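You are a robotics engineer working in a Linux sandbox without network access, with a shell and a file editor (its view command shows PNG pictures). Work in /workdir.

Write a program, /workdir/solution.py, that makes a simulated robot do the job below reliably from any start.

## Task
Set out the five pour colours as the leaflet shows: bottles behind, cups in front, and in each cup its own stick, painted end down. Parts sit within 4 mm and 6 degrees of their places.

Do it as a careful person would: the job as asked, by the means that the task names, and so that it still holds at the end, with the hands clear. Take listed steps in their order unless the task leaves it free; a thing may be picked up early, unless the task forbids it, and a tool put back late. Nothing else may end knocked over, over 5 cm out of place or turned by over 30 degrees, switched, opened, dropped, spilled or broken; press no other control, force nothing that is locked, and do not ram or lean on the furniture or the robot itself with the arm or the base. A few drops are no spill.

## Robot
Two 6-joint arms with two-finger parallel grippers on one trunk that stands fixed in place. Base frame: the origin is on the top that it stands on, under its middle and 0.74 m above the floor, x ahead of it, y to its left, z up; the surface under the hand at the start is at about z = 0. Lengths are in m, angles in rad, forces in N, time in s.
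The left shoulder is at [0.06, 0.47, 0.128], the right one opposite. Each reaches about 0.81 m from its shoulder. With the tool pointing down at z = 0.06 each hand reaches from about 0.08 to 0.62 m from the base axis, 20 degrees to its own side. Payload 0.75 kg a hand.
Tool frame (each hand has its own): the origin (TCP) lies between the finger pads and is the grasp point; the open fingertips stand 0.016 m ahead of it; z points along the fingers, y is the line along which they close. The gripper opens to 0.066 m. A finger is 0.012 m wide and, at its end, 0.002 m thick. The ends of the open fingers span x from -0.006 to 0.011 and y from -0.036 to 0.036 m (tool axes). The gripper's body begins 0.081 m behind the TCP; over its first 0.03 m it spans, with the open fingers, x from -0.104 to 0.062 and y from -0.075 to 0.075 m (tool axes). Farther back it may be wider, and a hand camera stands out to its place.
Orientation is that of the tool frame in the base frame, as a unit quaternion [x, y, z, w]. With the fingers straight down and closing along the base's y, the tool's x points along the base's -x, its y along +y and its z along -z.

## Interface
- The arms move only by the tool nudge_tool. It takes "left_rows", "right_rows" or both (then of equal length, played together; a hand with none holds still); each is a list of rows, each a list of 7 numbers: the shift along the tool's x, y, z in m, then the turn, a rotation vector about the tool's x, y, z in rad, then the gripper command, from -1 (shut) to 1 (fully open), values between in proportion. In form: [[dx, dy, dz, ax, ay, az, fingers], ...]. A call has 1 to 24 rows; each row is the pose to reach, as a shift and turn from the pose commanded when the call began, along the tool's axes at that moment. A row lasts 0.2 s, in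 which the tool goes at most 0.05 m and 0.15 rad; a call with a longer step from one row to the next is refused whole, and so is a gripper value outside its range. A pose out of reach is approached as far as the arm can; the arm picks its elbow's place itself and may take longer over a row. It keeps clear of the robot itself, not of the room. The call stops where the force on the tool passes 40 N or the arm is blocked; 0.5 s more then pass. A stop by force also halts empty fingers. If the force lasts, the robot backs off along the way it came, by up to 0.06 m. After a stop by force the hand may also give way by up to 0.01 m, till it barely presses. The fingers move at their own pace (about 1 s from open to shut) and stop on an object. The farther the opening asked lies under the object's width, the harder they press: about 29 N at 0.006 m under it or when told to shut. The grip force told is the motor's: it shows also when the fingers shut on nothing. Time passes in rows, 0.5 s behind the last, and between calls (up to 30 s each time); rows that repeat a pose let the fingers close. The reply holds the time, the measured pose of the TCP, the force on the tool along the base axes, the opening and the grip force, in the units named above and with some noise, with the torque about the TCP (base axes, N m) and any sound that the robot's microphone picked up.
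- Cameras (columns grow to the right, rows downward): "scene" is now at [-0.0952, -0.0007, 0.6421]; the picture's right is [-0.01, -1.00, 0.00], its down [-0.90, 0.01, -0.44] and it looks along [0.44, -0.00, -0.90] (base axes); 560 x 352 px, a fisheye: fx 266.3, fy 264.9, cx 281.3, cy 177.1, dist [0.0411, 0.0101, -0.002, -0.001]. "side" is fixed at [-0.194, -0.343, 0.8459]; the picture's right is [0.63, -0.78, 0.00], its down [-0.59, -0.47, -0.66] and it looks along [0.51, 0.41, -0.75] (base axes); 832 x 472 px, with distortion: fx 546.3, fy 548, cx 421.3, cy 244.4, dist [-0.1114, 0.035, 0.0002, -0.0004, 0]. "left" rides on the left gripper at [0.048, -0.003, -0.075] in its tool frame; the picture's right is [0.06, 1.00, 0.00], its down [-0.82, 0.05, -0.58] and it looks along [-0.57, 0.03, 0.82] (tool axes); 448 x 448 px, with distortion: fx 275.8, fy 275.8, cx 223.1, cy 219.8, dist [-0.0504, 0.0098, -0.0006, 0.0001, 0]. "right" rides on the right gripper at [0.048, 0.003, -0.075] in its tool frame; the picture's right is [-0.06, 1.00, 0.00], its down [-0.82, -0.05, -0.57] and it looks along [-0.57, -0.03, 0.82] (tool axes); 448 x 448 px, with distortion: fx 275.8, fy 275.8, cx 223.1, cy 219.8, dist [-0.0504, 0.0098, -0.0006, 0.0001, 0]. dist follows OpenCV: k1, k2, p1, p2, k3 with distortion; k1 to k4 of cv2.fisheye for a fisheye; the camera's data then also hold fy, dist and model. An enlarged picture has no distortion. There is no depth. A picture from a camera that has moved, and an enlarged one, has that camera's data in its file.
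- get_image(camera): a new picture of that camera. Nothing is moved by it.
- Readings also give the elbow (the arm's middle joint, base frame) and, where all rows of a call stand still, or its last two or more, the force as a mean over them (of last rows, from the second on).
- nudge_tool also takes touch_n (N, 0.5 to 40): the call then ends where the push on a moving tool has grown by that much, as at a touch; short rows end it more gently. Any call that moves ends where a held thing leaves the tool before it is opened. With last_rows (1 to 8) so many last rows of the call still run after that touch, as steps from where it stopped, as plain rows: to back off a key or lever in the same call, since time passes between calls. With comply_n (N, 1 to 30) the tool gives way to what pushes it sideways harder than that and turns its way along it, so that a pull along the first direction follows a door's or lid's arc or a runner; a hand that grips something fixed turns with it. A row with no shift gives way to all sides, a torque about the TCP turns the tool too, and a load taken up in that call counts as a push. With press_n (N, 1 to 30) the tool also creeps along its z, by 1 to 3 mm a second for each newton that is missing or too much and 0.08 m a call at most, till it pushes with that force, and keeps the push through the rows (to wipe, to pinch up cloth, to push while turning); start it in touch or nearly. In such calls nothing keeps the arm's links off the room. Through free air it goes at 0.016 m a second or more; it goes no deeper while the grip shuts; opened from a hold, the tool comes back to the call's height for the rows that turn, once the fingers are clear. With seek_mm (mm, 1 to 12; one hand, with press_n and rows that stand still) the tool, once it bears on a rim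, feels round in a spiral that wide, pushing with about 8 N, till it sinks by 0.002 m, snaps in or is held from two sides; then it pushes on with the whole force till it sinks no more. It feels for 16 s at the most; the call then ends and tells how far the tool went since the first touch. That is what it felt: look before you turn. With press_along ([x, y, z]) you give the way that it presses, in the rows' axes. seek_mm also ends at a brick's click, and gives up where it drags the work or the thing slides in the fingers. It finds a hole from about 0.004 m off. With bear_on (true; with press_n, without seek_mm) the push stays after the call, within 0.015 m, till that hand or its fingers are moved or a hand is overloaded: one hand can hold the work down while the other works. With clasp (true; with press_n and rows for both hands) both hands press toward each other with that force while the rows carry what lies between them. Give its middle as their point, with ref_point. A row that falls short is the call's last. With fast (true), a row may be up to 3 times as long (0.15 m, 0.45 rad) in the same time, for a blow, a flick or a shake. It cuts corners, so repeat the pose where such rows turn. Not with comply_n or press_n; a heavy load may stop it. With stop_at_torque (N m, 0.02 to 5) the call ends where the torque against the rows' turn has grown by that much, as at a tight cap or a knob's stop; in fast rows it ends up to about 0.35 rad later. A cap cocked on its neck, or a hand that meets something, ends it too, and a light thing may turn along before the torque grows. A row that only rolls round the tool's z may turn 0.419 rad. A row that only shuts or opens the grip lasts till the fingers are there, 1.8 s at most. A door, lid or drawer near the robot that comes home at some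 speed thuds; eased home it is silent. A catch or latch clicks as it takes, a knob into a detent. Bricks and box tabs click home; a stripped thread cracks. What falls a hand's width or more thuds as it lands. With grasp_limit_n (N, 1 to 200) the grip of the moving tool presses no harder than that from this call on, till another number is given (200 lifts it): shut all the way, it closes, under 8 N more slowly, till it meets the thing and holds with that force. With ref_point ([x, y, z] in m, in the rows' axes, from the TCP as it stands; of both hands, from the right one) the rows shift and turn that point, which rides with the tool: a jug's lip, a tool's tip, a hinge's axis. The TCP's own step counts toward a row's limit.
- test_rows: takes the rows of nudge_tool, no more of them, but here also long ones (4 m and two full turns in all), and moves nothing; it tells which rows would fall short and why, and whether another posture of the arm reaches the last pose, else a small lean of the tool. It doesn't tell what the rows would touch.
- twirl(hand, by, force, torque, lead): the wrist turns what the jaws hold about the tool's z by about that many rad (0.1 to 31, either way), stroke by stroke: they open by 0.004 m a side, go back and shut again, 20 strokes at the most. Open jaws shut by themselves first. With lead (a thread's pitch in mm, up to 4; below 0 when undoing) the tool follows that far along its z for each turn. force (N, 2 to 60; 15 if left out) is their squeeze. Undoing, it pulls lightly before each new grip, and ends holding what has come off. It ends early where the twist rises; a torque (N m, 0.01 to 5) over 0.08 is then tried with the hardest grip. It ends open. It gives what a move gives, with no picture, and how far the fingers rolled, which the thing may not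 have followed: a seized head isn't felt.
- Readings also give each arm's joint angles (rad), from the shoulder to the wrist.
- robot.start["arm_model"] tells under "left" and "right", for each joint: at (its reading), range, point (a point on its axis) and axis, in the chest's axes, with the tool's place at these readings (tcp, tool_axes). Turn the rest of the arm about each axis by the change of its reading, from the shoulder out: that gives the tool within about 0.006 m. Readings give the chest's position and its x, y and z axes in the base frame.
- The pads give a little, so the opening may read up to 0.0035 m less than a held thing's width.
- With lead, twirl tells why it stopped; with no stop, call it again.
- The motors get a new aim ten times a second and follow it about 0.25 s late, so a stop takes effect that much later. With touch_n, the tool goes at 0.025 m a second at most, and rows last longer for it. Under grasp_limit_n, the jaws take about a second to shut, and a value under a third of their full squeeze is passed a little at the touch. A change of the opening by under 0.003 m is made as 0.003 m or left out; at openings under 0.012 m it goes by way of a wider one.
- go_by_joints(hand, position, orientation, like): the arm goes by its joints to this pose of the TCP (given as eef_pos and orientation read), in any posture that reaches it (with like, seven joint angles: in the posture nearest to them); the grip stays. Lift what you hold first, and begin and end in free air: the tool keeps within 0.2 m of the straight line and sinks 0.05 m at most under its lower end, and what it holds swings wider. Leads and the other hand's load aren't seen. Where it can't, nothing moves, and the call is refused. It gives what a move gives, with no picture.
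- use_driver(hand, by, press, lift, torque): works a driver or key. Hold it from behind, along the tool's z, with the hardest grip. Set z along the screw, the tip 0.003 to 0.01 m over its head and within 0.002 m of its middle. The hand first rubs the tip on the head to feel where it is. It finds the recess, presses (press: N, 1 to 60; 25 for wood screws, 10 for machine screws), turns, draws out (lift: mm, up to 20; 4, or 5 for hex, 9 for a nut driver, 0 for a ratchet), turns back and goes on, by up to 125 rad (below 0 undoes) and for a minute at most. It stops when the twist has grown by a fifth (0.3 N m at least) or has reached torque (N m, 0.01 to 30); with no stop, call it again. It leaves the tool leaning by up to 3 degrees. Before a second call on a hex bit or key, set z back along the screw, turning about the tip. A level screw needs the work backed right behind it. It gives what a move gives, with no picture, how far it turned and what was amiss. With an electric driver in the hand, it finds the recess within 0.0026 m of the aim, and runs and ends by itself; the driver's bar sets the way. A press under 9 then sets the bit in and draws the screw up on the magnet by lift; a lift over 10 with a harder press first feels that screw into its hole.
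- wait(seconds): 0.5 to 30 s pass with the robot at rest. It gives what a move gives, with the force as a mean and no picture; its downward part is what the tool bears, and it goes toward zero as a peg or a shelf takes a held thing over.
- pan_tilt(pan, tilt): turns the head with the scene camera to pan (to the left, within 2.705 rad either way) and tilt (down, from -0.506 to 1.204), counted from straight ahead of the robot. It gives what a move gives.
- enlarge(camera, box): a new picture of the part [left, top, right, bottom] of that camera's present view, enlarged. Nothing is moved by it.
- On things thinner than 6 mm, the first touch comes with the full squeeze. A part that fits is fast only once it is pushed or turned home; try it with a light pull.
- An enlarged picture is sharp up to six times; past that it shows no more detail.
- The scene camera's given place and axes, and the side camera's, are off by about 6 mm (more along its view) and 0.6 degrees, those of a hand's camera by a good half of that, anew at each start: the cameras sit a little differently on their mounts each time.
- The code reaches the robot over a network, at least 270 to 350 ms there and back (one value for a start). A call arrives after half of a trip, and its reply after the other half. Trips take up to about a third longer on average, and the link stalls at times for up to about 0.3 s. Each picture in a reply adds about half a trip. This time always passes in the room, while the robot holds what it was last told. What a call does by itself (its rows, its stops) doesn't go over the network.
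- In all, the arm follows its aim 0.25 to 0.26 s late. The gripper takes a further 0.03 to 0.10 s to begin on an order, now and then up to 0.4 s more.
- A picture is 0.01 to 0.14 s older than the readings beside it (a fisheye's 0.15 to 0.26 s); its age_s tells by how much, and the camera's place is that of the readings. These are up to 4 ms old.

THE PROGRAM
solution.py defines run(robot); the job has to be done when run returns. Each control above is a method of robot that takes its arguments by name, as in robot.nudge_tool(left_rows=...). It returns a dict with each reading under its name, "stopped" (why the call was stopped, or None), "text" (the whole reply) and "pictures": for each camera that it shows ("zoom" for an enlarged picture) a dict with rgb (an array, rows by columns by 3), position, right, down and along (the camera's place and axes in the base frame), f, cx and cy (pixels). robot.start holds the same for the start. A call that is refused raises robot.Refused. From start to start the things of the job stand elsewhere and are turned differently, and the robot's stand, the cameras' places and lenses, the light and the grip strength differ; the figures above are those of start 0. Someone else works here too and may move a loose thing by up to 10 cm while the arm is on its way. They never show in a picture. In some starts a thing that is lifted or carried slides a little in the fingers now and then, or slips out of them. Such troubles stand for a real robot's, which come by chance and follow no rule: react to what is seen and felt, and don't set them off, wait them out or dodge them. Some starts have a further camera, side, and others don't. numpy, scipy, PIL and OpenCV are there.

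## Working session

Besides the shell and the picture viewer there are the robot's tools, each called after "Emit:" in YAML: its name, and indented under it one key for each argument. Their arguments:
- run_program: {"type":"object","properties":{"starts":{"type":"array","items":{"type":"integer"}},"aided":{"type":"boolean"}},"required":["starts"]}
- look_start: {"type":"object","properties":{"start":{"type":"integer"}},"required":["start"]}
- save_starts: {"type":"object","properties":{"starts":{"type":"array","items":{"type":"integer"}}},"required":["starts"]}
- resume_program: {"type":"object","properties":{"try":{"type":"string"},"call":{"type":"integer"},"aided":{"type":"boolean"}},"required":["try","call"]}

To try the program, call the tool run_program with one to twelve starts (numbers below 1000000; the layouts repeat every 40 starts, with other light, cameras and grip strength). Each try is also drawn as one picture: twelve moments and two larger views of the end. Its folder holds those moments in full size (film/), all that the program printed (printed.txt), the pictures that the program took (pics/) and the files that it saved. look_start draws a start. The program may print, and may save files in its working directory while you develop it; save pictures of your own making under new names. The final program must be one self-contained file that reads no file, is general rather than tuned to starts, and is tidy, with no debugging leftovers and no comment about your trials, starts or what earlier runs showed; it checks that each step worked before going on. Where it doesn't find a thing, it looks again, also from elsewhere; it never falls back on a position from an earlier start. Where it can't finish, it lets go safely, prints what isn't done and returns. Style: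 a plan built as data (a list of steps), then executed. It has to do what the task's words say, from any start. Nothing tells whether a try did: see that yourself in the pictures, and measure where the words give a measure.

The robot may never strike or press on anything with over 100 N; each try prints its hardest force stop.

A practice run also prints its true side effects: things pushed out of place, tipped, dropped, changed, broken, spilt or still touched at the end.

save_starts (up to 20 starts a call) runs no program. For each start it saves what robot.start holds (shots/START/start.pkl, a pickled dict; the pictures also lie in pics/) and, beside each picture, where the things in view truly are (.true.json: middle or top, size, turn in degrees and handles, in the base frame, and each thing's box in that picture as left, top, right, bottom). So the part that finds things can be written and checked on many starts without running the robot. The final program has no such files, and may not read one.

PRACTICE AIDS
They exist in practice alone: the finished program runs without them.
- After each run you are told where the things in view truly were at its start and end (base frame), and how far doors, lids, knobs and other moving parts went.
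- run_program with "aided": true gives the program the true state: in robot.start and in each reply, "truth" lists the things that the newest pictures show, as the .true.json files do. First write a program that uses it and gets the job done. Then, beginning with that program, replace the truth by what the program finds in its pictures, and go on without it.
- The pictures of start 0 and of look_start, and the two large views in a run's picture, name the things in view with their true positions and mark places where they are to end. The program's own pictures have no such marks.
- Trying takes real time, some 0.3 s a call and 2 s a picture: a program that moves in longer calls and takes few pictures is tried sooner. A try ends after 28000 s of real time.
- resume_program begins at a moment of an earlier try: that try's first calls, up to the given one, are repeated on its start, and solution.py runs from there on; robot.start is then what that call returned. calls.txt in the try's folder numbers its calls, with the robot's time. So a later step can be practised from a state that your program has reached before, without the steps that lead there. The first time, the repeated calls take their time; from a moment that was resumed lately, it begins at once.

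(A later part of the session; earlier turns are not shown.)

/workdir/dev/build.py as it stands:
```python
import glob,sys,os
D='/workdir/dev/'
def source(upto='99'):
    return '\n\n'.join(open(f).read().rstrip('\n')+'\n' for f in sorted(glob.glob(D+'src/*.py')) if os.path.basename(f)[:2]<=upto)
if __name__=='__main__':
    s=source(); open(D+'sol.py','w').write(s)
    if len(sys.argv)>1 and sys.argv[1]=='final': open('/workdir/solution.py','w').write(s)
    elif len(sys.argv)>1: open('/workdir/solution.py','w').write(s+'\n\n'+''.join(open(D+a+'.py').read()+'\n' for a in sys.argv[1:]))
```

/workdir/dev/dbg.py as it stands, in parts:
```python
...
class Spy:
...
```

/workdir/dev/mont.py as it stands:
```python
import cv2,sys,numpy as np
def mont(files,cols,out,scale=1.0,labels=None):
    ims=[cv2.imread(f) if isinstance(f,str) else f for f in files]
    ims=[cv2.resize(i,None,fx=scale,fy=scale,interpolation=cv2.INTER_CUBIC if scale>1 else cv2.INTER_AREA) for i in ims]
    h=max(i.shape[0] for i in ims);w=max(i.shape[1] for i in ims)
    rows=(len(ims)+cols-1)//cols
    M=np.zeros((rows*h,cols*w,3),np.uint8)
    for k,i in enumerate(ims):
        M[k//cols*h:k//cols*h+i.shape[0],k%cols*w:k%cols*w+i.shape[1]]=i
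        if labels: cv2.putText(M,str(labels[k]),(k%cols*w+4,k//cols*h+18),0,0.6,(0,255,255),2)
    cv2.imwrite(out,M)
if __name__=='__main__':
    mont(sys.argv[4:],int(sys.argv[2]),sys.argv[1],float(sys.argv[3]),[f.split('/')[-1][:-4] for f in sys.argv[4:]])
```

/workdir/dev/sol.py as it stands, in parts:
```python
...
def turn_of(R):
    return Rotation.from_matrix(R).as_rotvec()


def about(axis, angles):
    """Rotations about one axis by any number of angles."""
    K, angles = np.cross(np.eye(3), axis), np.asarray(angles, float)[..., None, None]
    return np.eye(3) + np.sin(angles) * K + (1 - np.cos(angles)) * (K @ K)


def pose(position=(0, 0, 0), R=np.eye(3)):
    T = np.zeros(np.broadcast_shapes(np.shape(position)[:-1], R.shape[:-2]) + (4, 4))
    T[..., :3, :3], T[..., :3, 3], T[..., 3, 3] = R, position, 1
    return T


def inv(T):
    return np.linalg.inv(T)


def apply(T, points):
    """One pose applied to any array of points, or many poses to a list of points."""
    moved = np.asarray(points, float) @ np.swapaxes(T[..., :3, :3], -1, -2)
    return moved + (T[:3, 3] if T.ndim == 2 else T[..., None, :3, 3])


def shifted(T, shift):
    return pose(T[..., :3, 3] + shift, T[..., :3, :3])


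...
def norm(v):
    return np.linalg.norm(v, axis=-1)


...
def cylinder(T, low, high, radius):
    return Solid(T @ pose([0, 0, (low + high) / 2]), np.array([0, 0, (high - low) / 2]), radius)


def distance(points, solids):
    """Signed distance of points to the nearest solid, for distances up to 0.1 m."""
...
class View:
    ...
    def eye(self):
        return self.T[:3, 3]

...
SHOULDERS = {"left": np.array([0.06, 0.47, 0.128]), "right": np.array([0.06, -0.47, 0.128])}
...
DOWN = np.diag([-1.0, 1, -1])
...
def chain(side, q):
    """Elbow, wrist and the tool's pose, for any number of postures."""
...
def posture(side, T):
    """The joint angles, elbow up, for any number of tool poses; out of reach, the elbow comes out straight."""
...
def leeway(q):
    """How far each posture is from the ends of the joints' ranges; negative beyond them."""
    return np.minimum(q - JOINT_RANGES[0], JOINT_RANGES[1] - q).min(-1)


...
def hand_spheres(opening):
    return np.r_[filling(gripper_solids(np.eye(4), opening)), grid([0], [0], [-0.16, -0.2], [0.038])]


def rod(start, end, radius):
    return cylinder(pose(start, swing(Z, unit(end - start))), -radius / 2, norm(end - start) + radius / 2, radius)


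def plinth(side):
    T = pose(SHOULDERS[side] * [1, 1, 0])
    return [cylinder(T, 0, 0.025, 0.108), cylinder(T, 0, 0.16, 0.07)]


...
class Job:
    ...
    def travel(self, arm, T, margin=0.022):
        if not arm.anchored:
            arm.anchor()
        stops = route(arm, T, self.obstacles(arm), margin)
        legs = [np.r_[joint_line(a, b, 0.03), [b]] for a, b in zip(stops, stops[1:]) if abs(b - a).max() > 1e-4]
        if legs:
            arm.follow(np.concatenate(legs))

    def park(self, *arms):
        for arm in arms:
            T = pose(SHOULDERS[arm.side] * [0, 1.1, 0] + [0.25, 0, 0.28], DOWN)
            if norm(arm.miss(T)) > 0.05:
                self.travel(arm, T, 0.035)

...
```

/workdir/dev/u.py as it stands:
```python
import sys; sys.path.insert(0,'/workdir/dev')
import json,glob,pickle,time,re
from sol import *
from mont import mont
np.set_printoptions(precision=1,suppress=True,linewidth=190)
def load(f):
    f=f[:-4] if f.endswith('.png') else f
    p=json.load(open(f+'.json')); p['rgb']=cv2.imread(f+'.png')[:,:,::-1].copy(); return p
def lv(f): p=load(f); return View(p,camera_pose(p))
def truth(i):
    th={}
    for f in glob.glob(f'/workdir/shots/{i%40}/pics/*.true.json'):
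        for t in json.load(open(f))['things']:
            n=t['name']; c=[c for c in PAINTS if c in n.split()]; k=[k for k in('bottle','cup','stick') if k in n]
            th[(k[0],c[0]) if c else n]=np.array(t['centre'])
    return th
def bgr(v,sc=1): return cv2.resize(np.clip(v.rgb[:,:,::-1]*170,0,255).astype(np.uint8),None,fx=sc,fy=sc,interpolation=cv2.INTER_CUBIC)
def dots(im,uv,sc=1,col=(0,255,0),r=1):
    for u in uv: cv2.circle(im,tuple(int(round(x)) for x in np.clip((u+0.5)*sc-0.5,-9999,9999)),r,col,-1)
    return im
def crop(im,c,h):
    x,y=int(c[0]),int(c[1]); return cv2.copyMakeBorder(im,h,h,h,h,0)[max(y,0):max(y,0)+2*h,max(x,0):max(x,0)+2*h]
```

Emit:
run_program:
  starts: [20]

```text
start 20: the program ran to its end; ended at 16 s after 7 calls; force stops 0; side effects: none; picture: runs/018_start20/film.png
truly, at the start (base frame, m): sealed copper bottle middle [0.191, -0.326, 0.052], turned 7.0 degrees; copper class cup middle [0.413, 0.358, 0.035], turned -74.0 degrees; copper tipped stick middle [0.455, -0.183, 0.063], turned -90.0 degrees; sealed teal bottle middle [0.523, -0.184, 0.052], turned -116.0 degrees; teal class cup middle [0.376, 0.477, 0.035], turned 109.0 degrees; teal tipped stick middle [0.455, -0.063, 0.063], turned -90.0 degrees; sealed violet bottle middle [0.379, -0.237, 0.052], turned -107.0 degrees; violet class cup middle [0.481, 0.269, 0.035], turned 154.0 degrees; violet tipped stick middle [0.455, -0.223, 0.063], turned -90.0 degrees; sealed berry bottle middle [0.182, -0.154, 0.052], turned -60.0 degrees; berry class cup middle [0.305, 0.339, 0.035], turned 153.0 degrees; berry tipped stick middle [0.455, -0.098, 0.063], turned -90.0 degrees; sealed gold bottle middle [0.473, -0.324, 0.052], turned -133.0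 degrees; gold class cup middle [0.198, 0.368, 0.035], turned 80.0 degrees; gold tipped stick middle [0.455, -0.143, 0.063], turned -90.0 degrees; kitchen roll middle [0.72, 0.6, 0.115], turned -70.0 degrees
truly, at the end (base frame, m): sealed copper bottle middle [0.191, -0.326, 0.052], turned 7.0 degrees; copper class cup middle [0.413, 0.358, 0.035], turned -74.0 degrees; copper tipped stick middle [0.455, -0.183, 0.063], turned -90.0 degrees; sealed teal bottle middle [0.523, -0.184, 0.052], turned -116.0 degrees; teal class cup middle [0.376, 0.477, 0.035], turned 109.0 degrees; teal tipped stick middle [0.455, -0.063, 0.063], turned -90.0 degrees; sealed violet bottle middle [0.379, -0.237, 0.052], turned -107.0 degrees; violet class cup middle [0.481, 0.269, 0.035], turned 154.0 degrees; violet tipped stick middle [0.455, -0.223, 0.063], turned -90.0 degrees; sealed berry bottle middle [0.182, -0.154, 0.052], turned -60.0 degrees; berry class cup middle [0.305, 0.339, 0.035], turned 153.0 degrees; berry tipped stick middle [0.455, -0.098, 0.063], turned -90.0 degrees; sealed gold bottle middle [0.473, -0.324, 0.052], turned -133.0 degrees; gold class cup middle [0.198, 0.368, 0.035], turned 80.0 degrees; gold tipped stick middle [0.455, -0.143, 0.063], turned -90.0 degrees
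left hand would fall short: row 2, 3 (row 2: the arm would meet the robot's body; short by 0.005 m and 0.0 rad; no clear posture reaches the last pose from here; it does with the tool turned by [0.017, 0.262, 0.052] rad about the base axes)
clock: 16.2
left_eef_pos: [0.1935, 0.3675, 0.0706]
left_orientation: [-0.328, 0.933, 0.056, 0.14]
left_ft_force: [-0.5, 0.3, 3.7]
left_wrist_torque: [0.14, 0.11, 0.09]
left_grip_width: 0.066
left_grip_force: 0.2
left_joint angles: [1.014, -0.482, 0.0, 2.616, -0.34, 1.082, 1.861]
left_elbow: [0.0141, 0.543, 0.4211]
left hand out of reach, approached as far as the arm can: row 7 (row 7: the arm would meet the robot's body; short by 0.004 m and 0.0 rad)
right_eef_pos: [0.2956, -0.3317, 0.3272]
right_orientation: [0.0, 1.0, -0.003, -0.005]
right_ft_force: [-1.4, -0.3, -0.5]
right_wrist_torque: [-0.03, -0.08, -0.02]
right_grip_width: 0.066
right_grip_force: 0.2
right_joint angles: [0.529, -0.227, 0.0, 1.482, 0.002, 1.899, 0.529]
right_elbow: [0.0521, -0.4749, 0.4339]
left joints allow a turn about the tool's z of: [2.443, -1.222]
chest position: [0.0, 0.0, 0.1281]
chest axes: [[1.0, 0.0, 0.0], [0.0, 1.0, 0.0], [0.0, 0.0, 1.0]]
head pan, tilt: [0.009, 0.618]
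{'stopped': None, 'clock': 16.2, 'chest position': [0.0, 0.0, 0.1281], 'chest axes': [[1.0, 0.0, 0.0], [0.0, 1.0, 0.0], [0.0, 0.0, 1.0]], 'head pan, tilt': [0.009, 0.618], 'pictures': {}}
```

```bash
cd /workdir/runs; python3 - <<'E'
import glob,re,numpy as np
A={}
for d in sorted(glob.glob('017_*')):
    if d.endswith('20'): continue
    for l in open(d+'/log.txt'):
        for k in('travel','glide','settle'):
            if ' %s '%k in l:
                v=np.array([float(x) for x in re.findall(r'-?\d+\.\d*',(l.split('miss')[1] if k=='travel' else l).split('[')[1].split(']')[0])]); A.setdefault(k,[]).append(v)
                if abs(v[:3]).max()>6.5: print(d,l.strip()[:120])
np.set_printoptions(precision=1,suppress=True)
for k,v in A.items(): v=np.array(v); print(k,len(v),v.mean(0),v.std(0),np.percentile(abs(v),99,axis=0))
E
cd ../dev; cat > exp3.py <<'E'
def run(robot):
    robot=Spy(robot); job=Job(robot); rng=np.random.default_rng(0); D=[]; job.park(*job.arms)
    for arm,sg in zip(job.arms,(1,-1)):
      for az0 in (-1.3,-.6,.2):
        S=SHOULDERS[arm.side]; home=pose(S*[1,1,0]+about(Z,az0*sg)@[.26,0,.2],about(Z,az0*sg)@DOWN); job.travel(arm,home); n=0
        while n<(110 if sg>0 else 40):
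            az=(az0+rng.uniform(-.3,.3))*sg; p=S*[1,1,0]+about(Z,az)@[rng.uniform(.12,.26),0,rng.uniform(.05,.2)]
            T=pose(p,about(Z,az+rng.uniform(-2.6,2.6))@about(Y,-rng.choice([0,0,.2,.4,.6,.9]))@DOWN); q=posture(arm.side,T)
            if leeway(q)<.02: continue
            g=(distance(apply(T,hand_spheres(.066)[:,:3]),plinth(arm.side))-hand_spheres(.066)[:,3]).min()
            if not -.005<g<.07: continue
            way=np.array([shifted(T,about(Z,az)@[.1,0,0]),T]); L=inv(arm.command)@way
            t=robot.test_rows(**{arm.side+'_rows':np.c_[L[:,:3,3],turn_of(L[:,:3,:3]),[1,1]].tolist()})['text']; n+=1
            D.append((arm.side,T,t))
      job.park(arm)
    arm=job.arms[0]; job.travel(arm,pose([.2,.15,.25],DOWN)); n=0
    while n<120:
        p=np.array([rng.uniform(.03,.22),rng.uniform(-.1,.2),rng.uniform(.05,.25)]); az=np.arctan2(p[1]-.47,p[0]-.06)
        T=pose(p,about(Z,az+rng.uniform(-2,2))@about(Y,-rng.choice([0,0,.2,.4,.6,.9]))@DOWN); q=posture(arm.side,T)
        if leeway(q)<.02: continue
        way=np.array([shifted(T,[.1,0,0]),T]); L=inv(arm.command)@way
        t=robot.test_rows(left_rows=np.c_[L[:,:3,3],turn_of(L[:,:3,:3]),[1,1]].tolist())['text']; n+=1
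        D.append(('mast',T,t))
    pickle.dump(D,open('self.pkl','wb'))
E
python3 build.py dbg exp3
```

```text
017_start10 77/177s       glide l [-1.8  3.2 -7.6 15.5 -0.8 -5.5] F [-2.   0.7 11.3] w 30.8
017_start15 164/367s       glide r [-0.7 -1.  -7.8 -7.9  8.7 -1.3] F [ 2.1  2.9 16.4] w 30.9
017_start15 176/384s       glide r [ -0.1  -0.8  -8.  -11.7   6.2   1.9] F [-1.6 -3.  13.5] w 30.9
017_start17 200/439s       glide l [-1.7  1.5 -7.4  9.5  7.7  3.5] F [-0.1  0.7 16.5] w 31.1
017_start19 27/54s    travel left [333.3   3.5 196.2] miss [ -0.7  -0.4   9.8 -17.7 -10.5   2.4]
017_start19 163/365s       glide r [ -1.3  -5.3  -6.9 -16.6  13.6   0.2] F [ 4.   8.9 14.3] w 31.0
017_start19 197/428s       glide r [ -2.2  -3.8  -9.9 -18.7   7.2  -2.9] F [ 1.   3.3 15.6] w 31.0
017_start22 133/292s       glide l [-1.3  1.1 -7.3  6.4  7.6  0.1] F [-0.9 -0.5 16.4] w 31.1
017_start22 441/930s       settle r [ 10.2  -1.2  -3.1  -3.4  92.5 -41.1] F [0 0 0] w 0.9
travel 692 [-0.2  0.1  0.1  0.2  0.3 -0.3] [1.  0.9 1.  3.2 3.5 3. ] [ 2.9  2.6  2.7  7.9 10.5  7.4]
glide 1171 [-0.3  0.  -0.1  0.2  0.2 -0.5] [0.7 0.8 1.2 3.5 3.3 3.2] [ 2.2  2.3  3.8 10.   8.6  8.8]
settle 446 [-0.3 -0.  -0.2 -0.   0.7 -0.3] [0.8 0.7 1.  4.  5.6 4. ] [ 1.8  1.8  2.9 14.7 11.9 10.4]
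```

Emit:
run_program:
  starts: [20]

```text
start 20: the program ran to its end; ended at 259 s after 589 calls; force stops 0; side effects: none; picture: runs/019_start20/film.png
truly, at the start (base frame, m): sealed copper bottle middle [0.191, -0.326, 0.052], turned 7.0 degrees; copper class cup middle [0.413, 0.358, 0.035], turned -74.0 degrees; copper tipped stick middle [0.455, -0.183, 0.063], turned -90.0 degrees; sealed teal bottle middle [0.523, -0.184, 0.052], turned -116.0 degrees; teal class cup middle [0.376, 0.477, 0.035], turned 109.0 degrees; teal tipped stick middle [0.455, -0.063, 0.063], turned -90.0 degrees; sealed violet bottle middle [0.379, -0.237, 0.052], turned -107.0 degrees; violet class cup middle [0.481, 0.269, 0.035], turned 154.0 degrees; violet tipped stick middle [0.455, -0.223, 0.063], turned -90.0 degrees; sealed berry bottle middle [0.182, -0.154, 0.052], turned -60.0 degrees; berry class cup middle [0.305, 0.339, 0.035], turned 153.0 degrees; berry tipped stick middle [0.455, -0.098, 0.063], turned -90.0 degrees; sealed gold bottle middle [0.473, -0.324, 0.052], turned -133.0 degrees; gold class cup middle [0.198, 0.368, 0.035], turned 80.0 degrees; gold tipped stick middle [0.455, -0.143, 0.063], turned -90.0 degrees; kitchen roll middle [0.72, 0.6, 0.115], turned -70.0 degrees
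truly, at the end (base frame, m): sealed copper bottle middle [0.191, -0.326, 0.052], turned 7.0 degrees; copper class cup middle [0.413, 0.358, 0.035], turned -74.0 degrees; copper tipped stick middle [0.455, -0.183, 0.063], turned -90.0 degrees; sealed teal bottle middle [0.523, -0.184, 0.052], turned -116.0 degrees; teal class cup middle [0.376, 0.477, 0.035], turned 109.0 degrees; teal tipped stick middle [0.455, -0.063, 0.063], turned -90.0 degrees; sealed violet bottle middle [0.379, -0.237, 0.052], turned -107.0 degrees; violet class cup middle [0.481, 0.269, 0.035], turned 154.0 degrees; violet tipped stick middle [0.455, -0.223, 0.063], turned -90.0 degrees; sealed berry bottle middle [0.182, -0.154, 0.052], turned -60.0 degrees; berry class cup middle [0.305, 0.339, 0.035], turned 153.0 degrees; berry tipped stick middle [0.455, -0.098, 0.063], turned -90.0 degrees; sealed gold bottle middle [0.473, -0.324, 0.052], turned -133.0 degrees; gold class cup middle [0.198, 0.368, 0.035], turned 80.0 degrees; gold tipped stick middle [0.455, -0.143, 0.063], turned -90.0 degrees
```

```bash
cd /workdir/dev; cat > se.py <<'E'
from u import *
from collections import Counter
D=pickle.load(open('/workdir/runs/019_start20/self.pkl','rb'))
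print(Counter((s,re.sub(r'[-\d.]+','#',t)[:95]) for s,T,t in D).most_common(12))
sp=hand_spheres(.066)
def gaps(T,sol): return (distance(apply(T,sp[:,:3]),sol)-sp[:,3]).min()
for grp in(('left','right'),('mast',)):
    R=[]
    for s,T,t in D:
        if s not in grp: continue
        side='left' if s=='mast' else s; q=posture(side,T); el,wr,_=chain(side,q); S=SHOULDERS[side]; P=pose(S*[1,1,0])
        R.append(["robot's body" in t, gaps(T,plinth(side)),gaps(T,[cylinder(P,0,.16,.07)]),gaps(T,[cylinder(P,0,.025,.108)]),gaps(T,[rod(S,el,.05)]),gaps(T,[cylinder(np.eye(4),0,.8,.05)]),norm((T[:3,3]-S)[:2]),T[2,3],q[2]/10,q[4]/10,'fall short' in t])
    R=np.array(R,float); bad=R[:,0]>0; print(grp,len(R),bad.sum(),R[:,-1].sum())
    for j,n in enumerate(['plinth','col','foot','upper','mast']):
        if bad.any(): print(n,'bad',np.sort(R[bad,j+1])[::-1][:8]*1e3,'good',np.sort(R[R[:,-1]==0,j+1])[:8]*1e3)
    print(R[bad][np.argsort(-R[bad,1])[:14]]*1e3)
E
python3 se.py
```

```text
[(('left', 'every row is in reach'), 315), (('right', 'every row is in reach'), 111), (('mast', 'every row is in reach'), 102), (('left', "left hand would fall short: row # (row #: the arm would meet the robot's body; short by # m and"), 15), (('right', "right hand would fall short: row # (row #: the arm would meet the robot's body; short by # m an"), 9), (('mast', 'left hand would fall short: row #, # (row #: joint # at its end (# is at the shoulder); short b'), 8), (('mast', "left hand would fall short: row # (row #: the arm would meet the robot's body; short by # m and"), 7), (('mast', 'left hand would fall short: row # (row #: the arm is stretched; short by # m and # rad; another'), 2), (('mast', 'left hand would fall short: row #, # (row #: the arm is stretched; short by # m and # rad; anot'),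 1)]
('left', 'right') 450 24 24.0
plinth bad [26.7 24.7 23.  20.2 17.8 17.7 17.4 15.3] good [-4.6 -4.2 -2.1  0.3  0.5  2.   3.1  4. ]
col bad [35.  34.8 23.  20.2 19.4 17.7 17.4 15.3] good [-4.6 -4.2 -2.1  0.3  0.5  2.   3.1  4. ]
foot bad [62.  62.  58.7 56.4 46.4 44.8 43.  42.6] good [26.8 29.6 30.3 32.  33.5 34.7 35.2 35.8]
upper bad [54.7 54.7 47.2 42.5 40.8 40.4 39.4 37.3] good [-0.9 12.2 13.2 14.2 19.3 20.7 22.9 23.9]
mast bad [62. 62. 62. 62. 62. 62. 62. 62.] good [62. 62. 62. 62. 62. 62. 62. 62.]
[[1000.    26.7   35.    26.7   54.7   62.   149.7   69.5  251.3  134.5 1000. ]
 [1000.    24.7   34.8   24.7   54.7   62.   156.2   64.5  252.7  141.7 1000. ]
 [1000.    23.    23.    44.8   42.5   62.   138.2   88.9  251.7  143.4 1000. ]
 [1000.    20.2   20.2   32.4   40.8   62.   154.6   71.2  262.8  107.5 1000. ]
 [1000.    17.8   19.4   17.8   47.2   62.   130.3   60.5  251.6  145.8 1000. ]
 [1000.    17.7   17.7   27.2   39.4   62.   166.    59.4  262.4  100.  1000. ]
 [1000.    17.4   17.4   29.1   40.4   62.   156.7   64.8  263.7  104.1 1000. ]
 [1000.    15.3   15.3   56.4   33.3   62.   143.4   98.7  258.5  122.4 1000. ]
 [1000.    13.    13.    21.8   31.3   62.   131.1   65.9  259.3  133.2 1000. ]
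 [1000.    12.7   12.7   22.4   34.2   62.   161.1   58.5  264.   100.2 1000. ]
 [1000.    12.5   12.5   30.3   37.3   62.   157.3   59.9  264.7  101.6 1000. ]
 [1000.    11.6   11.6   58.7   31.7   62.   133.3  101.4  254.9  157.8 1000. ]
 [1000.     8.8    8.8   27.3   30.2   62.   124.8   70.   257.7  146.9 1000. ]
 [1000.     8.3    8.3   27.8   26.9   62.   138.    70.3  267.2  110.5 1000. ]]
('mast',) 120 7 18.0
plinth bad [62. 62. 62. 62. 62. 62. 62.] good [62. 62. 62. 62. 62. 62. 62. 62.]
col bad [62. 62. 62. 62. 62. 62. 62.] good [62. 62. 62. 62. 62. 62. 62. 62.]
foot bad [62. 62. 62. 62. 62. 62. 62.] good [62. 62. 62. 62. 62. 62. 62. 62.]
upper bad [62. 62. 62. 62. 62. 62. 62.] good [62. 62. 62. 62. 62. 62. 62. 62.]
mast bad [-19.  -41.9 -43.3 -56.9 -59.1 -62.1 -75.6] good [-61.8 -57.7 -56.7 -54.2 -54.1 -53.5 -51.1 -50.9]
[[1000.    62.    62.    62.    62.   -62.1  444.2   85.9  156.3  133.2 1000. ]
 [1000.    62.    62.    62.    62.   -56.9  436.   119.6  165.3  114.8 1000. ]
 [1000.    62.    62.    62.    62.   -75.6  488.4   86.   142.3  141.1 1000. ]
 [1000.    62.    62.    62.    62.   -59.1  427.7   66.5  166.6  114.  1000. ]
 [1000.    62.    62.    62.    62.   -41.9  426.8  118.7  157.6  129.3 1000. ]
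 [1000.    62.    62.    62.    62.   -43.3  549.8  101.   139.7   90.1 1000. ]
 [1000.    62.    62.    62.    62.   -19.   470.4   50.8  191.6   62.9 1000. ]]
```

```bash
cd /workdir/dev; ls; wc -l src/*; cat build.py
```

```text
__pycache__
a1.py
a2.py
a3.py
a4.py
a5.py
a6.py
b1.py
b2.py
b3.py
b4.py
b5.py
ba.py
base0.py
build.py
c1.py
dbg.py
exp1.py
exp2.py
exp3.py
fits.pkl
fol.py
hold.py
hold2.py
hold3.py
hs.py
ic.py
ic2.py
ic3.py
k0.py
lo.py
m.png
m2.png
m_bottle.png
m_cup.png
mont.py
off.py
only.py
se.py
shape.py
sl.py
sol.py
src
stats.py
t1.py
tr.py
u.py
v0.py
  173 src/10_base.py
  246 src/20_view.py
  196 src/30_shapes.py
   80 src/40_kinematics.py
  175 src/50_arm.py
  254 src/60_finding.py
  165 src/70_planning.py
  407 src/80_job.py
 1696 total
import glob,sys,os
D='/workdir/dev/'
def source(upto='99'):
    return '\n\n'.join(open(f).read().rstrip('\n')+'\n' for f in sorted(glob.glob(D+'src/*.py')) if os.path.basename(f)[:2]<=upto)
if __name__=='__main__':
    s=source(); open(D+'sol.py','w').write(s)
    if len(sys.argv)>1 and sys.argv[1]=='final': open('/workdir/solution.py','w').write(s)
    elif len(sys.argv)>1: open('/workdir/solution.py','w').write(s+'\n\n'+''.join(open(D+a+'.py').read()+'\n' for a in sys.argv[1:]))
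```

```bash
cd /workdir/dev; cat src/10_base* src/40_kin* src/50_arm*
```

```text
"""Sets out the five pour colours on the tray as the leaflet shows: bottles, then cups, then sticks.

The head camera finds the tray, the leaflet and the things. The tray's rings then serve as a
calibration target for both arms, and every grasp and set-down is aimed by the hand's own camera.
What one arm cannot bring to its place is passed to the other: bottles and cups by way of the
table, sticks from hand to hand.
"""
import functools
import itertools
from collections import namedtuple

import cv2
import numpy as np
from scipy.optimize import least_squares, linear_sum_assignment
from scipy.spatial.distance import cdist
from scipy.spatial.transform import Rotation

# A paint's tints as hue (degrees), its tolerance and least saturation; the two channels whose contrast shows it.
Paint = namedtuple("Paint", "tints channels")
PAINTS = {
    "copper": Paint([(13, 9, 0.26)], (0, 1)),
    "teal": Paint([(190, 22, 0.22)], (1, 0)),
    "violet": Paint([(261, 22, 0.22)], (2, 1)),
    "berry": Paint([(338, 14, 0.30)], (0, 1)),
    "gold": Paint([(38, 6, 0.57), (28, 7, 0.86)], (1, 2)),
}

# The tray: x to the back, y to the left, origin on the table under its middle.
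PITCH, BOARD_TOP, BOARD_HALF = 0.08, 0.012, (0.067, 0.205)
Ring = namedtuple("Ring", "x inner outer top")
RINGS = {"bottle": Ring(0.036, 0.0185, 0.0218, 0.040), "cup": Ring(-0.036, 0.0251, 0.0285, 0.034)}

# The things: origin at the foot, z along the axis; a stick's x is the normal of its face.
BOTTLE_R, BOTTLE_H, BOTTLE_HEEL, SHOULDER = 0.0155, 0.1037, 0.002, 0.0793
LABEL_FROM, LABEL_TO, CAP_R, CAP_FROM = 0.009, 0.0504, 0.01265, 0.0842
CUP_FOOT_R, CUP_TOP_R, CUP_RIM_R, CUP_BEAD, CUP_H, CUP_PAINT = 0.020, 0.028, 0.0295, 0.0011, 0.0693, 0.052
STICK_L, STICK_W, STICK_T, STICK_PAINT = 0.114, 0.014, 0.002, 0.062
PAINT_LEVELS = {"bottle": (0.008, 0.065), "cup": (0.028,), "stick": (0.03, 0.045)}
STICK_FOOT_Z, STICK_REST, STICK_LEAN = 0.0044, np.array([0, 0.0222, CUP_H]), np.radians(26)
RACK_TOP, RACK_FLOOR, RACK_HALF = 0.030, 0.006, (0.022, 0.105)

# The gripper, in tool axes: the middle of a pad, and the corners that the hand's camera sees of an open finger.
FULL_OPEN, PAD_X = 0.066, 0.003
FINGER_CORNERS = [(0.0083, 0.033, 0.017), (-0.0018, 0.033, 0.017), (0.0109, 0.045, -0.001), (-0.0137, 0.036, -0.019)]
FINGER_SLICES = [0.017, 0.007, -0.005, -0.019, -0.037, -0.058, -0.08]
GRIPPER_BOXES = [((-0.023, -0.077, -0.105), (0.023, 0.077, -0.077)), ((-0.042, -0.026, -0.14), (0.029, 0.026, -0.083)),
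                 ((-0.113, -0.026, -0.14), (-0.04, 0.026, -0.087)), ((0.022, -0.015, -0.093), (0.064, 0.015, -0.067))]

# The leaflet: origin in the middle of its foot edge. Its pictures show the five places from left to right,
# between the given spots (to the left, up the card).
CARD_HALF, CARD_LENGTH, CARD_LEAN = 0.21, 0.302, np.radians(29.5)
CARD_PLAN = ((-0.0742, 0.047), (-0.1962, 0.0885))
CARD_ROWS = [((-0.0885, 0.059), (-0.1835, 0.059)), ((-0.0885, 0.213), (-0.176, 0.2005)),
             ((0.0395, 0.221), (-0.0475, 0.208)), ((0.044, 0.076), (-0.042, 0.063))]

X, Y, Z = np.eye(3)


class Trouble(Exception):
    """A step did not work out; the message says what was seen or felt."""


# ---------------------------------------------------------------- geometry

def turn(vector):
    return cv2.Rodrigues(np.asarray(vector, float))[0]


def turn_of(R):
    return Rotation.from_matrix(R).as_rotvec()


def about(axis, angles):
    """Rotations about one axis by any number of angles."""
    K, angles = np.cross(np.eye(3), axis), np.asarray(angles, float)[..., None, None]
    return np.eye(3) + np.sin(angles) * K + (1 - np.cos(angles)) * (K @ K)


def pose(position=(0, 0, 0), R=np.eye(3)):
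    T = np.zeros(np.broadcast_shapes(np.shape(position)[:-1], R.shape[:-2]) + (4, 4))
    T[..., :3, :3], T[..., :3, 3], T[..., 3, 3] = R, position, 1
    return T


def inv(T):
    return np.linalg.inv(T)


def apply(T, points):
    """One pose applied to any array of points, or many poses to a list of points."""
    moved = np.asarray(points, float) @ np.swapaxes(T[..., :3, :3], -1, -2)
    return moved + (T[:3, 3] if T.ndim == 2 else T[..., None, :3, 3])


def shifted(T, shift):
    return pose(T[..., :3, 3] + shift, T[..., :3, :3])


def twist(six):
    return pose(six[:3], turn(six[3:]))


def offset(A, B):
    """The shift and the turn, in base axes, that lead from pose A to pose B."""
    return np.concatenate([B[..., :3, 3] - A[..., :3, 3], turn_of((B @ inv(A))[..., :3, :3])], -1)


def between(A, B, share):
    d = offset(A, B) * share
    return pose(A[:3, 3] + d[:3], turn(d[3:]) @ A[:3, :3])


def norm(v):
    return np.linalg.norm(v, axis=-1)


def unit(v):
    return v / (norm(v)[..., None] + 1e-12)


def wrap(angle):
    return (angle + np.pi) % (2 * np.pi) - np.pi


def swing(a, b):
    """The least rotation that takes direction a to direction b."""
    axis = np.cross(a, b)
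    return turn(unit(axis) * np.arctan2(norm(axis), np.dot(a, b)))


def lean_of(T):
    return np.arccos(np.clip(T[..., 2, 2], -1, 1))


def grid(*axes):
    return np.stack(np.meshgrid(*axes, indexing="ij"), -1).reshape(-1, len(axes))


def steps(half, step):
    n = int(np.ceil(half / step - 1e-9))
    return np.arange(-n, n + 1) * step


def circle(z, radius, n=24):
    a = np.arange(n) * 2 * np.pi / n
    return np.stack([radius * np.cos(a), radius * np.sin(a), np.full(n, z)], 1)


Solid = namedtuple("Solid", "T half radius")


def box(T, centre, half):
    return Solid(T @ pose(centre), np.array(half), 0.0)


def cylinder(T, low, high, radius):
    return Solid(T @ pose([0, 0, (low + high) / 2]), np.array([0, 0, (high - low) / 2]), radius)


def distance(points, solids):
    """Signed distance of points to the nearest solid, for distances up to 0.1 m."""
    flat = points.reshape(-1, 3).astype(np.float32)
    nearest = np.full(len(flat), 0.1, np.float32)
    low, high = flat.min(0), flat.max(0)
    for T, half, radius in solids:
        if norm(np.clip(T[:3, 3], low, high) - T[:3, 3]) > norm(half) + radius + 0.1:
            continue
        T, half = T.astype(np.float32), half.astype(np.float32)
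        x, y, z = np.abs(T[:3, :3].T @ (flat - T[:3, 3]).T) - half[:, None]
        across = np.hypot(np.maximum(x, 0), np.maximum(y, 0)) + np.minimum(np.maximum(x, y), 0) - radius
        outside = np.hypot(np.maximum(across, 0), np.maximum(z, 0))
        nearest = np.minimum(nearest, outside + np.minimum(np.maximum(across, z), 0))
    return nearest.reshape(points.shape[:-1])
# ---------------------------------------------------------------- the arms' build

SHOULDERS = {"left": np.array([0.06, 0.47, 0.128]), "right": np.array([0.06, -0.47, 0.128])}
UPPER_ARM, FOREARM, HAND = np.array([0.05955, 0, 0.3]), 0.3, 0.1998
TOOL_AXES = np.array([[0, 0, 1.0], [0, 1, 0], [-1, 0, 0]])
DOWN = np.diag([-1.0, 1, -1])
JOINT_RANGES = np.array([[-2.4, -1.7, 0.45, -2.3, 0.3, -2.85], [2.4, 1.12, 2.95, 2.3, 2.08, 2.85]])
JOINT_LEVERS = np.array([0.5, 0.5, 0.4, 0.25, 0.25, 0.2])


def chain(side, q):
    """Elbow, wrist and the tool's pose, for any number of postures."""
    upper = about(Z, q[..., 0]) @ about(Y, q[..., 1])
    fore = upper @ about(Y, q[..., 2] - np.pi / 2)
    hand = fore @ about(X, q[..., 3]) @ about(Y, q[..., 4]) @ about(X, q[..., 5])
    elbow = SHOULDERS[side] + upper @ UPPER_ARM
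    wrist = elbow + FOREARM * fore[..., 0]
    return elbow, wrist, pose(wrist + HAND * hand[..., 0], hand @ TOOL_AXES)


def posture(side, T):
    """The joint angles, elbow up, for any number of tool poses; out of reach, the elbow comes out straight."""
    x, y, z = np.moveaxis(T[..., :3, 3] - HAND * T[..., :3, 2] - SHOULDERS[side], -1, 0)
    upper, crook = norm(UPPER_ARM), np.arctan2(UPPER_ARM[0], UPPER_ARM[2])
    bend = np.arccos(np.clip((x * x + y * y + z * z - upper ** 2 - FOREARM ** 2) / (2 * upper * FOREARM), -1, 1))
    waist, elbow = np.arctan2(y, x), bend + crook
    shoulder = np.arctan2(np.hypot(x, y), z) - np.arctan2(FOREARM * np.sin(bend), upper + FOREARM * np.cos(bend)) - crook
    W = about(Y, np.pi / 2 - shoulder - elbow) @ about(Z, -waist) @ T[..., :3, :3] @ TOOL_AXES.T
    wrist = [np.arctan2(W[..., 1, 0], -W[..., 2, 0]), np.arccos(np.clip(W[..., 0, 0], -1, 1)),
             np.arctan2(W[..., 0, 1], W[..., 0, 2])]
    return np.stack([waist, shoulder, elbow, *wrist], -1)


def leeway(q):
    """How far each posture is from the ends of the joints' ranges; negative beyond them."""
    return np.minimum(q - JOINT_RANGES[0], JOINT_RANGES[1] - q).min(-1)


def joint_line(a, b, step):
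    n = int(np.ceil(norm((b - a) * JOINT_LEVERS) / step)) + 1
    return np.linspace(a, b, n + 1)[1:]


def finger_solids(T, opening):
    solids = []
    for side, (tip, root) in itertools.product((-1, 1), zip(FINGER_SLICES, FINGER_SLICES[1:])):
        back = FINGER_SLICES[0] - (tip + root) / 2
        width, thickness = min(0.0052 + 0.31 * back, 0.026), min(0.0015 + 0.18 * back, 0.013)
        centre = [PAD_X, side * (opening / 2 + thickness), (tip + root) / 2]
        solids.append(box(T, centre, [width, thickness, (tip - root) / 2]))
    return solids


def gripper_solids(T, opening):
    body = [box(T, (np.array(low) + high) / 2, (np.array(high) - low) / 2) for low, high in GRIPPER_BOXES]
    return finger_solids(T, opening) + body


def filling(solids):
    """Rows of centre and radius of spheres that fill these boxes."""
    rows = []
    for T, half, _ in solids:
        radius = min(0.012, half.min())
        counts = np.ceil(2 * (half - radius) / max(1.6 * radius, 0.006)).astype(int) + 1
        centres = grid(*(np.linspace(-h, h, n) for h, n in zip(half - radius, counts)))
        rows.append(np.c_[apply(T, centres), np.full(len(centres), radius + 0.0005)])
    return np.concatenate(rows)


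def hand_spheres(opening):
    return np.r_[filling(gripper_solids(np.eye(4), opening)), grid([0], [0], [-0.16, -0.2], [0.038])]


def rod(start, end, radius):
    return cylinder(pose(start, swing(Z, unit(end - start))), -radius / 2, norm(end - start) + radius / 2, radius)


def plinth(side):
    T = pose(SHOULDERS[side] * [1, 1, 0])
    return [cylinder(T, 0, 0.025, 0.108), cylinder(T, 0, 0.16, 0.07)]
# ---------------------------------------------------------------- an arm

# Spread of the faults that set the true tool off its reading: base pose, joint zeros, tool pose.
FAULT_SPREAD = np.array([12, 12, 8, 10, 10, 15, 12, 12, 12, 60, 60, 60, 1.5, 1.5, 3, 5, 5, 5]) * 1e-3
Sighting = namedtuple("Sighting", "q camera covariance")


def slack(side, q):
    """Command less reading at which each joint comes to rest in that posture, going down and going up."""
    elbow, wrist, T = chain(side, q)
    lever = norm((elbow / 4 + wrist / 2 + T[:3, 3] / 4 - SHOULDERS[side])[:2])
    return np.array([[-2.3, 1.5 - 85 * lever, -16, -3, -3, -2.8], [2.4, 3.1 - 20 * lever, -3, 2, 1.5, 2.8]]) * 1e-3


class Arm:
    """Moves in true poses: it learns its faults from sightings of the tray and leads its joints by their slack."""

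    def __init__(self, robot, side):
        self.robot, self.side = robot, side
        self.faults, self.sightings = np.zeros(18), []
        self.opening, self.load, self.hold, self.how = FULL_OPEN, None, None, None
        self.note(robot.start)
        self.command, self.anchored, self.white = self.reading, False, None
        self.mount = inv(self.reading) @ camera_pose(robot.start["pictures"][side])

    def note(self, reply):
        R = Rotation.from_quat(reply[f"{self.side}_orientation"]).as_matrix()
        self.reading = pose(reply[f"{self.side}_eef_pos"], R)
        self.q = posture(self.side, self.reading)
        self.width = reply[f"{self.side}_grip_width"]

    def pose_at(self, q, faults=None):
        base, zeros, tool = np.split(self.faults if faults is None else faults, 3)
        return twist(base) @ chain(self.side, q + zeros)[2] @ twist(tool)

    def joints_for(self, T):
        base, zeros, tool = np.split(self.faults, 3)
        return posture(self.side, inv(twist(base)) @ T @ inv(twist(tool))) - zeros

    @property
    def T(self):
        return self.pose_at(self.q)

    def solids(self, loaded=True):
        (elbow, wrist, _), T = chain(self.side, self.q), self.T
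        links = [rod(SHOULDERS[self.side], elbow, 0.05), rod(elbow, wrist, 0.035), cylinder(T, -0.23, -0.135, 0.037)]
        return links + gripper_solids(T, self.width) + (self.load.solids(T @ self.hold) if self.load and loaded else [])

    def spheres(self):
        """The hand and what it holds, in tool axes."""
        parts = [hand_spheres(max(self.width, self.opening))]
        if self.load:
            held = self.load.spheres()
            parts.append(np.c_[apply(self.hold, held[:, :3]), held[:, 3]])
        return np.concatenate(parts)

    def clearance(self, q, spheres, solids):
        """The gap that hand and forearm keep in each of these postures."""
        elbow, wrist, _ = chain(self.side, q)
        forearm = np.linspace(elbow, wrist, 7, axis=-2)
        hand = distance(apply(self.pose_at(q), spheres[:, :3]), solids + plinth(self.side)) - spheres[:, 3]
        return np.minimum(hand.min(-1), distance(forearm, solids).min(-1) - 0.04)

    # ---- moving

    def anchor(self):
        """Rows count from the commanded pose, which is known again after a move by joints."""
        T = chain(self.side, self.q + slack(self.side, self.q).mean(0))[2]
        try:
            self.note(self.robot.go_by_joints(hand=self.side, position=T[:3, 3].tolist(),
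                                              orientation=Rotation.from_matrix(T[:3, :3]).as_quat().tolist()))
            self.command, self.anchored = T, True
        except self.robot.Refused:
            pass

    def send(self, commands, **options):
        poses = [self.command]
        for T in commands:
            start, step = poses[-1], offset(poses[-1], T)
            parts = int(max(norm(step[:3]) / 0.048, norm(step[3:]) / 0.125)) + 1
            poses += [between(start, T, (i + 1) / parts) for i in range(parts)]
        for batch in np.array_split(np.array(poses[1:]), (len(poses) + 14) // 16):
            local = inv(self.command) @ batch
            fingers = np.full(len(batch), np.clip(2 * self.opening / FULL_OPEN - 1, -1, 1))
            rows = np.c_[local[:, :3, 3], turn_of(local[:, :3, :3]), fingers]
            reply = self.robot.nudge_tool(**{f"{self.side}_rows": rows.tolist()}, **options)
            self.note(reply)
            self.command = batch[-1]
            if reply["stopped"]:
                self.command, self.anchored = self.reading, False
                raise Trouble(f"the {self.side} arm stopped: {reply['stopped']}")

    def follow(self, path):
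        """Goes through these postures, with each joint's command ahead of it by its slack."""
        at, aim, aims = self.q, posture(self.side, self.command), []
        for goal in path:
            down, up = slack(self.side, goal)
            moving, lead = abs(goal - at) > 0.0004, np.where(goal > at, up, down)
            if not aims:
                aims.append(np.where(moving, at + lead, aim))
            at, aim = np.where(moving, goal, at), np.where(moving, goal + lead, aim)
            aims.append(aim)
        self.send(chain(self.side, np.array(aims + [aim]))[2])

    def glide(self, *poses):
        """Goes from one pose to the next in straight lines."""
        way = []
        for start, end in zip([self.T, *poses], poses):
            gap = offset(start, end)
            n = int(max(norm(gap[:3]) / 0.007, norm(gap[3:]) / 0.06)) + 1
            way += [between(start, end, (i + 1) / n) for i in range(n)]
        path = self.joints_for(np.array(way))
        if leeway(path).min() < min(-0.12, leeway(self.q) - 0.01):
            raise Trouble(f"the {self.side} arm is at the end of its reach")
        self.follow(path)

    def miss(self, T, point=np.zeros(3)):
        """How far that point of the tool is from where T would have it."""
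        return apply(T, point) - apply(self.T, point)

    def settle(self, T, onward, tolerance, point=np.zeros(3)):
        """Takes up what is left of the miss; along the direction onward, twice the tolerance will do."""
        goal = aim = self.joints_for(T)
        for _ in range(3):
            miss = self.miss(T, point)
            if norm(np.cross(miss, unit(onward))) < tolerance and norm(miss) < 2 * tolerance:
                return
            aim = aim + (goal - self.q) / 3
            self.follow([aim])

    def set_fingers(self, opening, **options):
        self.opening = opening
        self.send([self.command], **options)

    # ---- seeing

    def look(self):
        view = View(self.robot.get_image(camera=self.side)["pictures"][self.side], self.T @ self.mount, self.white)
        self.white = view.white
        return view

    def find_fingers(self, view):
        """Sets the camera's mount by the open fingertips in its picture."""
        view.T = self.mount
        T = snap(view, finger_outline, pose(grid(steps(0.012, 0.0004), steps(0.012, 0.0004), [0])))
        fit = fit_outline(view, finger_outline, T, pose(view.eye), [0.0035] * 3 + [0.006] * 3, reaches=(8, 5, 3, 2, 1.5))
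        if fit.share > 0.7:
            self.mount = inv(fit.T) @ self.mount
        view.T = self.T @ self.mount
        return fit.share > 0.7

    def learn(self, view, tray, solids):
        """Refits the arm's faults with this picture of the tray; tells whether the tray was recognised."""
        doubt = [0.2, 0.06, 0.04, 0.03, 0.016][min(len(self.sightings), 4)]
        hand = pose(self.T[:3, 3])
        swings = Rotation.from_rotvec(grid(*[steps(doubt, min(doubt / 4, 0.016))] * 3)).as_matrix()
        guesses = hand @ pose(R=swings) @ inv(hand) @ tray
        rings = ring_middles()
        rings = rings[unblocked(apply(tray, rings), view.eye, solids)]
        fit = fit_outline(view, tray_outline, best_on_rings(view, guesses, rings), hand,
                          [0.01] * 3 + [0.04] * 3, solids, reaches=(7, 5, 3, 2, 1.5))
        if fit.matched < 70 or fit.share < 0.55:
            return False
        self.sightings.append(Sighting(self.q, tray @ inv(fit.T) @ view.T, inv(fit.information)))
        q, cameras, covariances = (np.array(column) for column in zip(*self.sightings))
        noise = np.diag(np.square([0.0005] * 3 + [0.002] * 3)) * np.r_[np.ones(len(q) - 1), 0.04][:, None, None]
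        weights = inv(np.linalg.cholesky(covariances + noise))

        def misses(scaled):
            gaps = offset(self.pose_at(q, scaled * FAULT_SPREAD), cameras @ inv(self.mount))
            return np.r_[(weights @ gaps[..., None]).ravel(), scaled]

        self.faults = least_squares(misses, self.faults / FAULT_SPREAD, loss="soft_l1", f_scale=2.5).x * FAULT_SPREAD
        view.T = self.T @ self.mount
        return True
```

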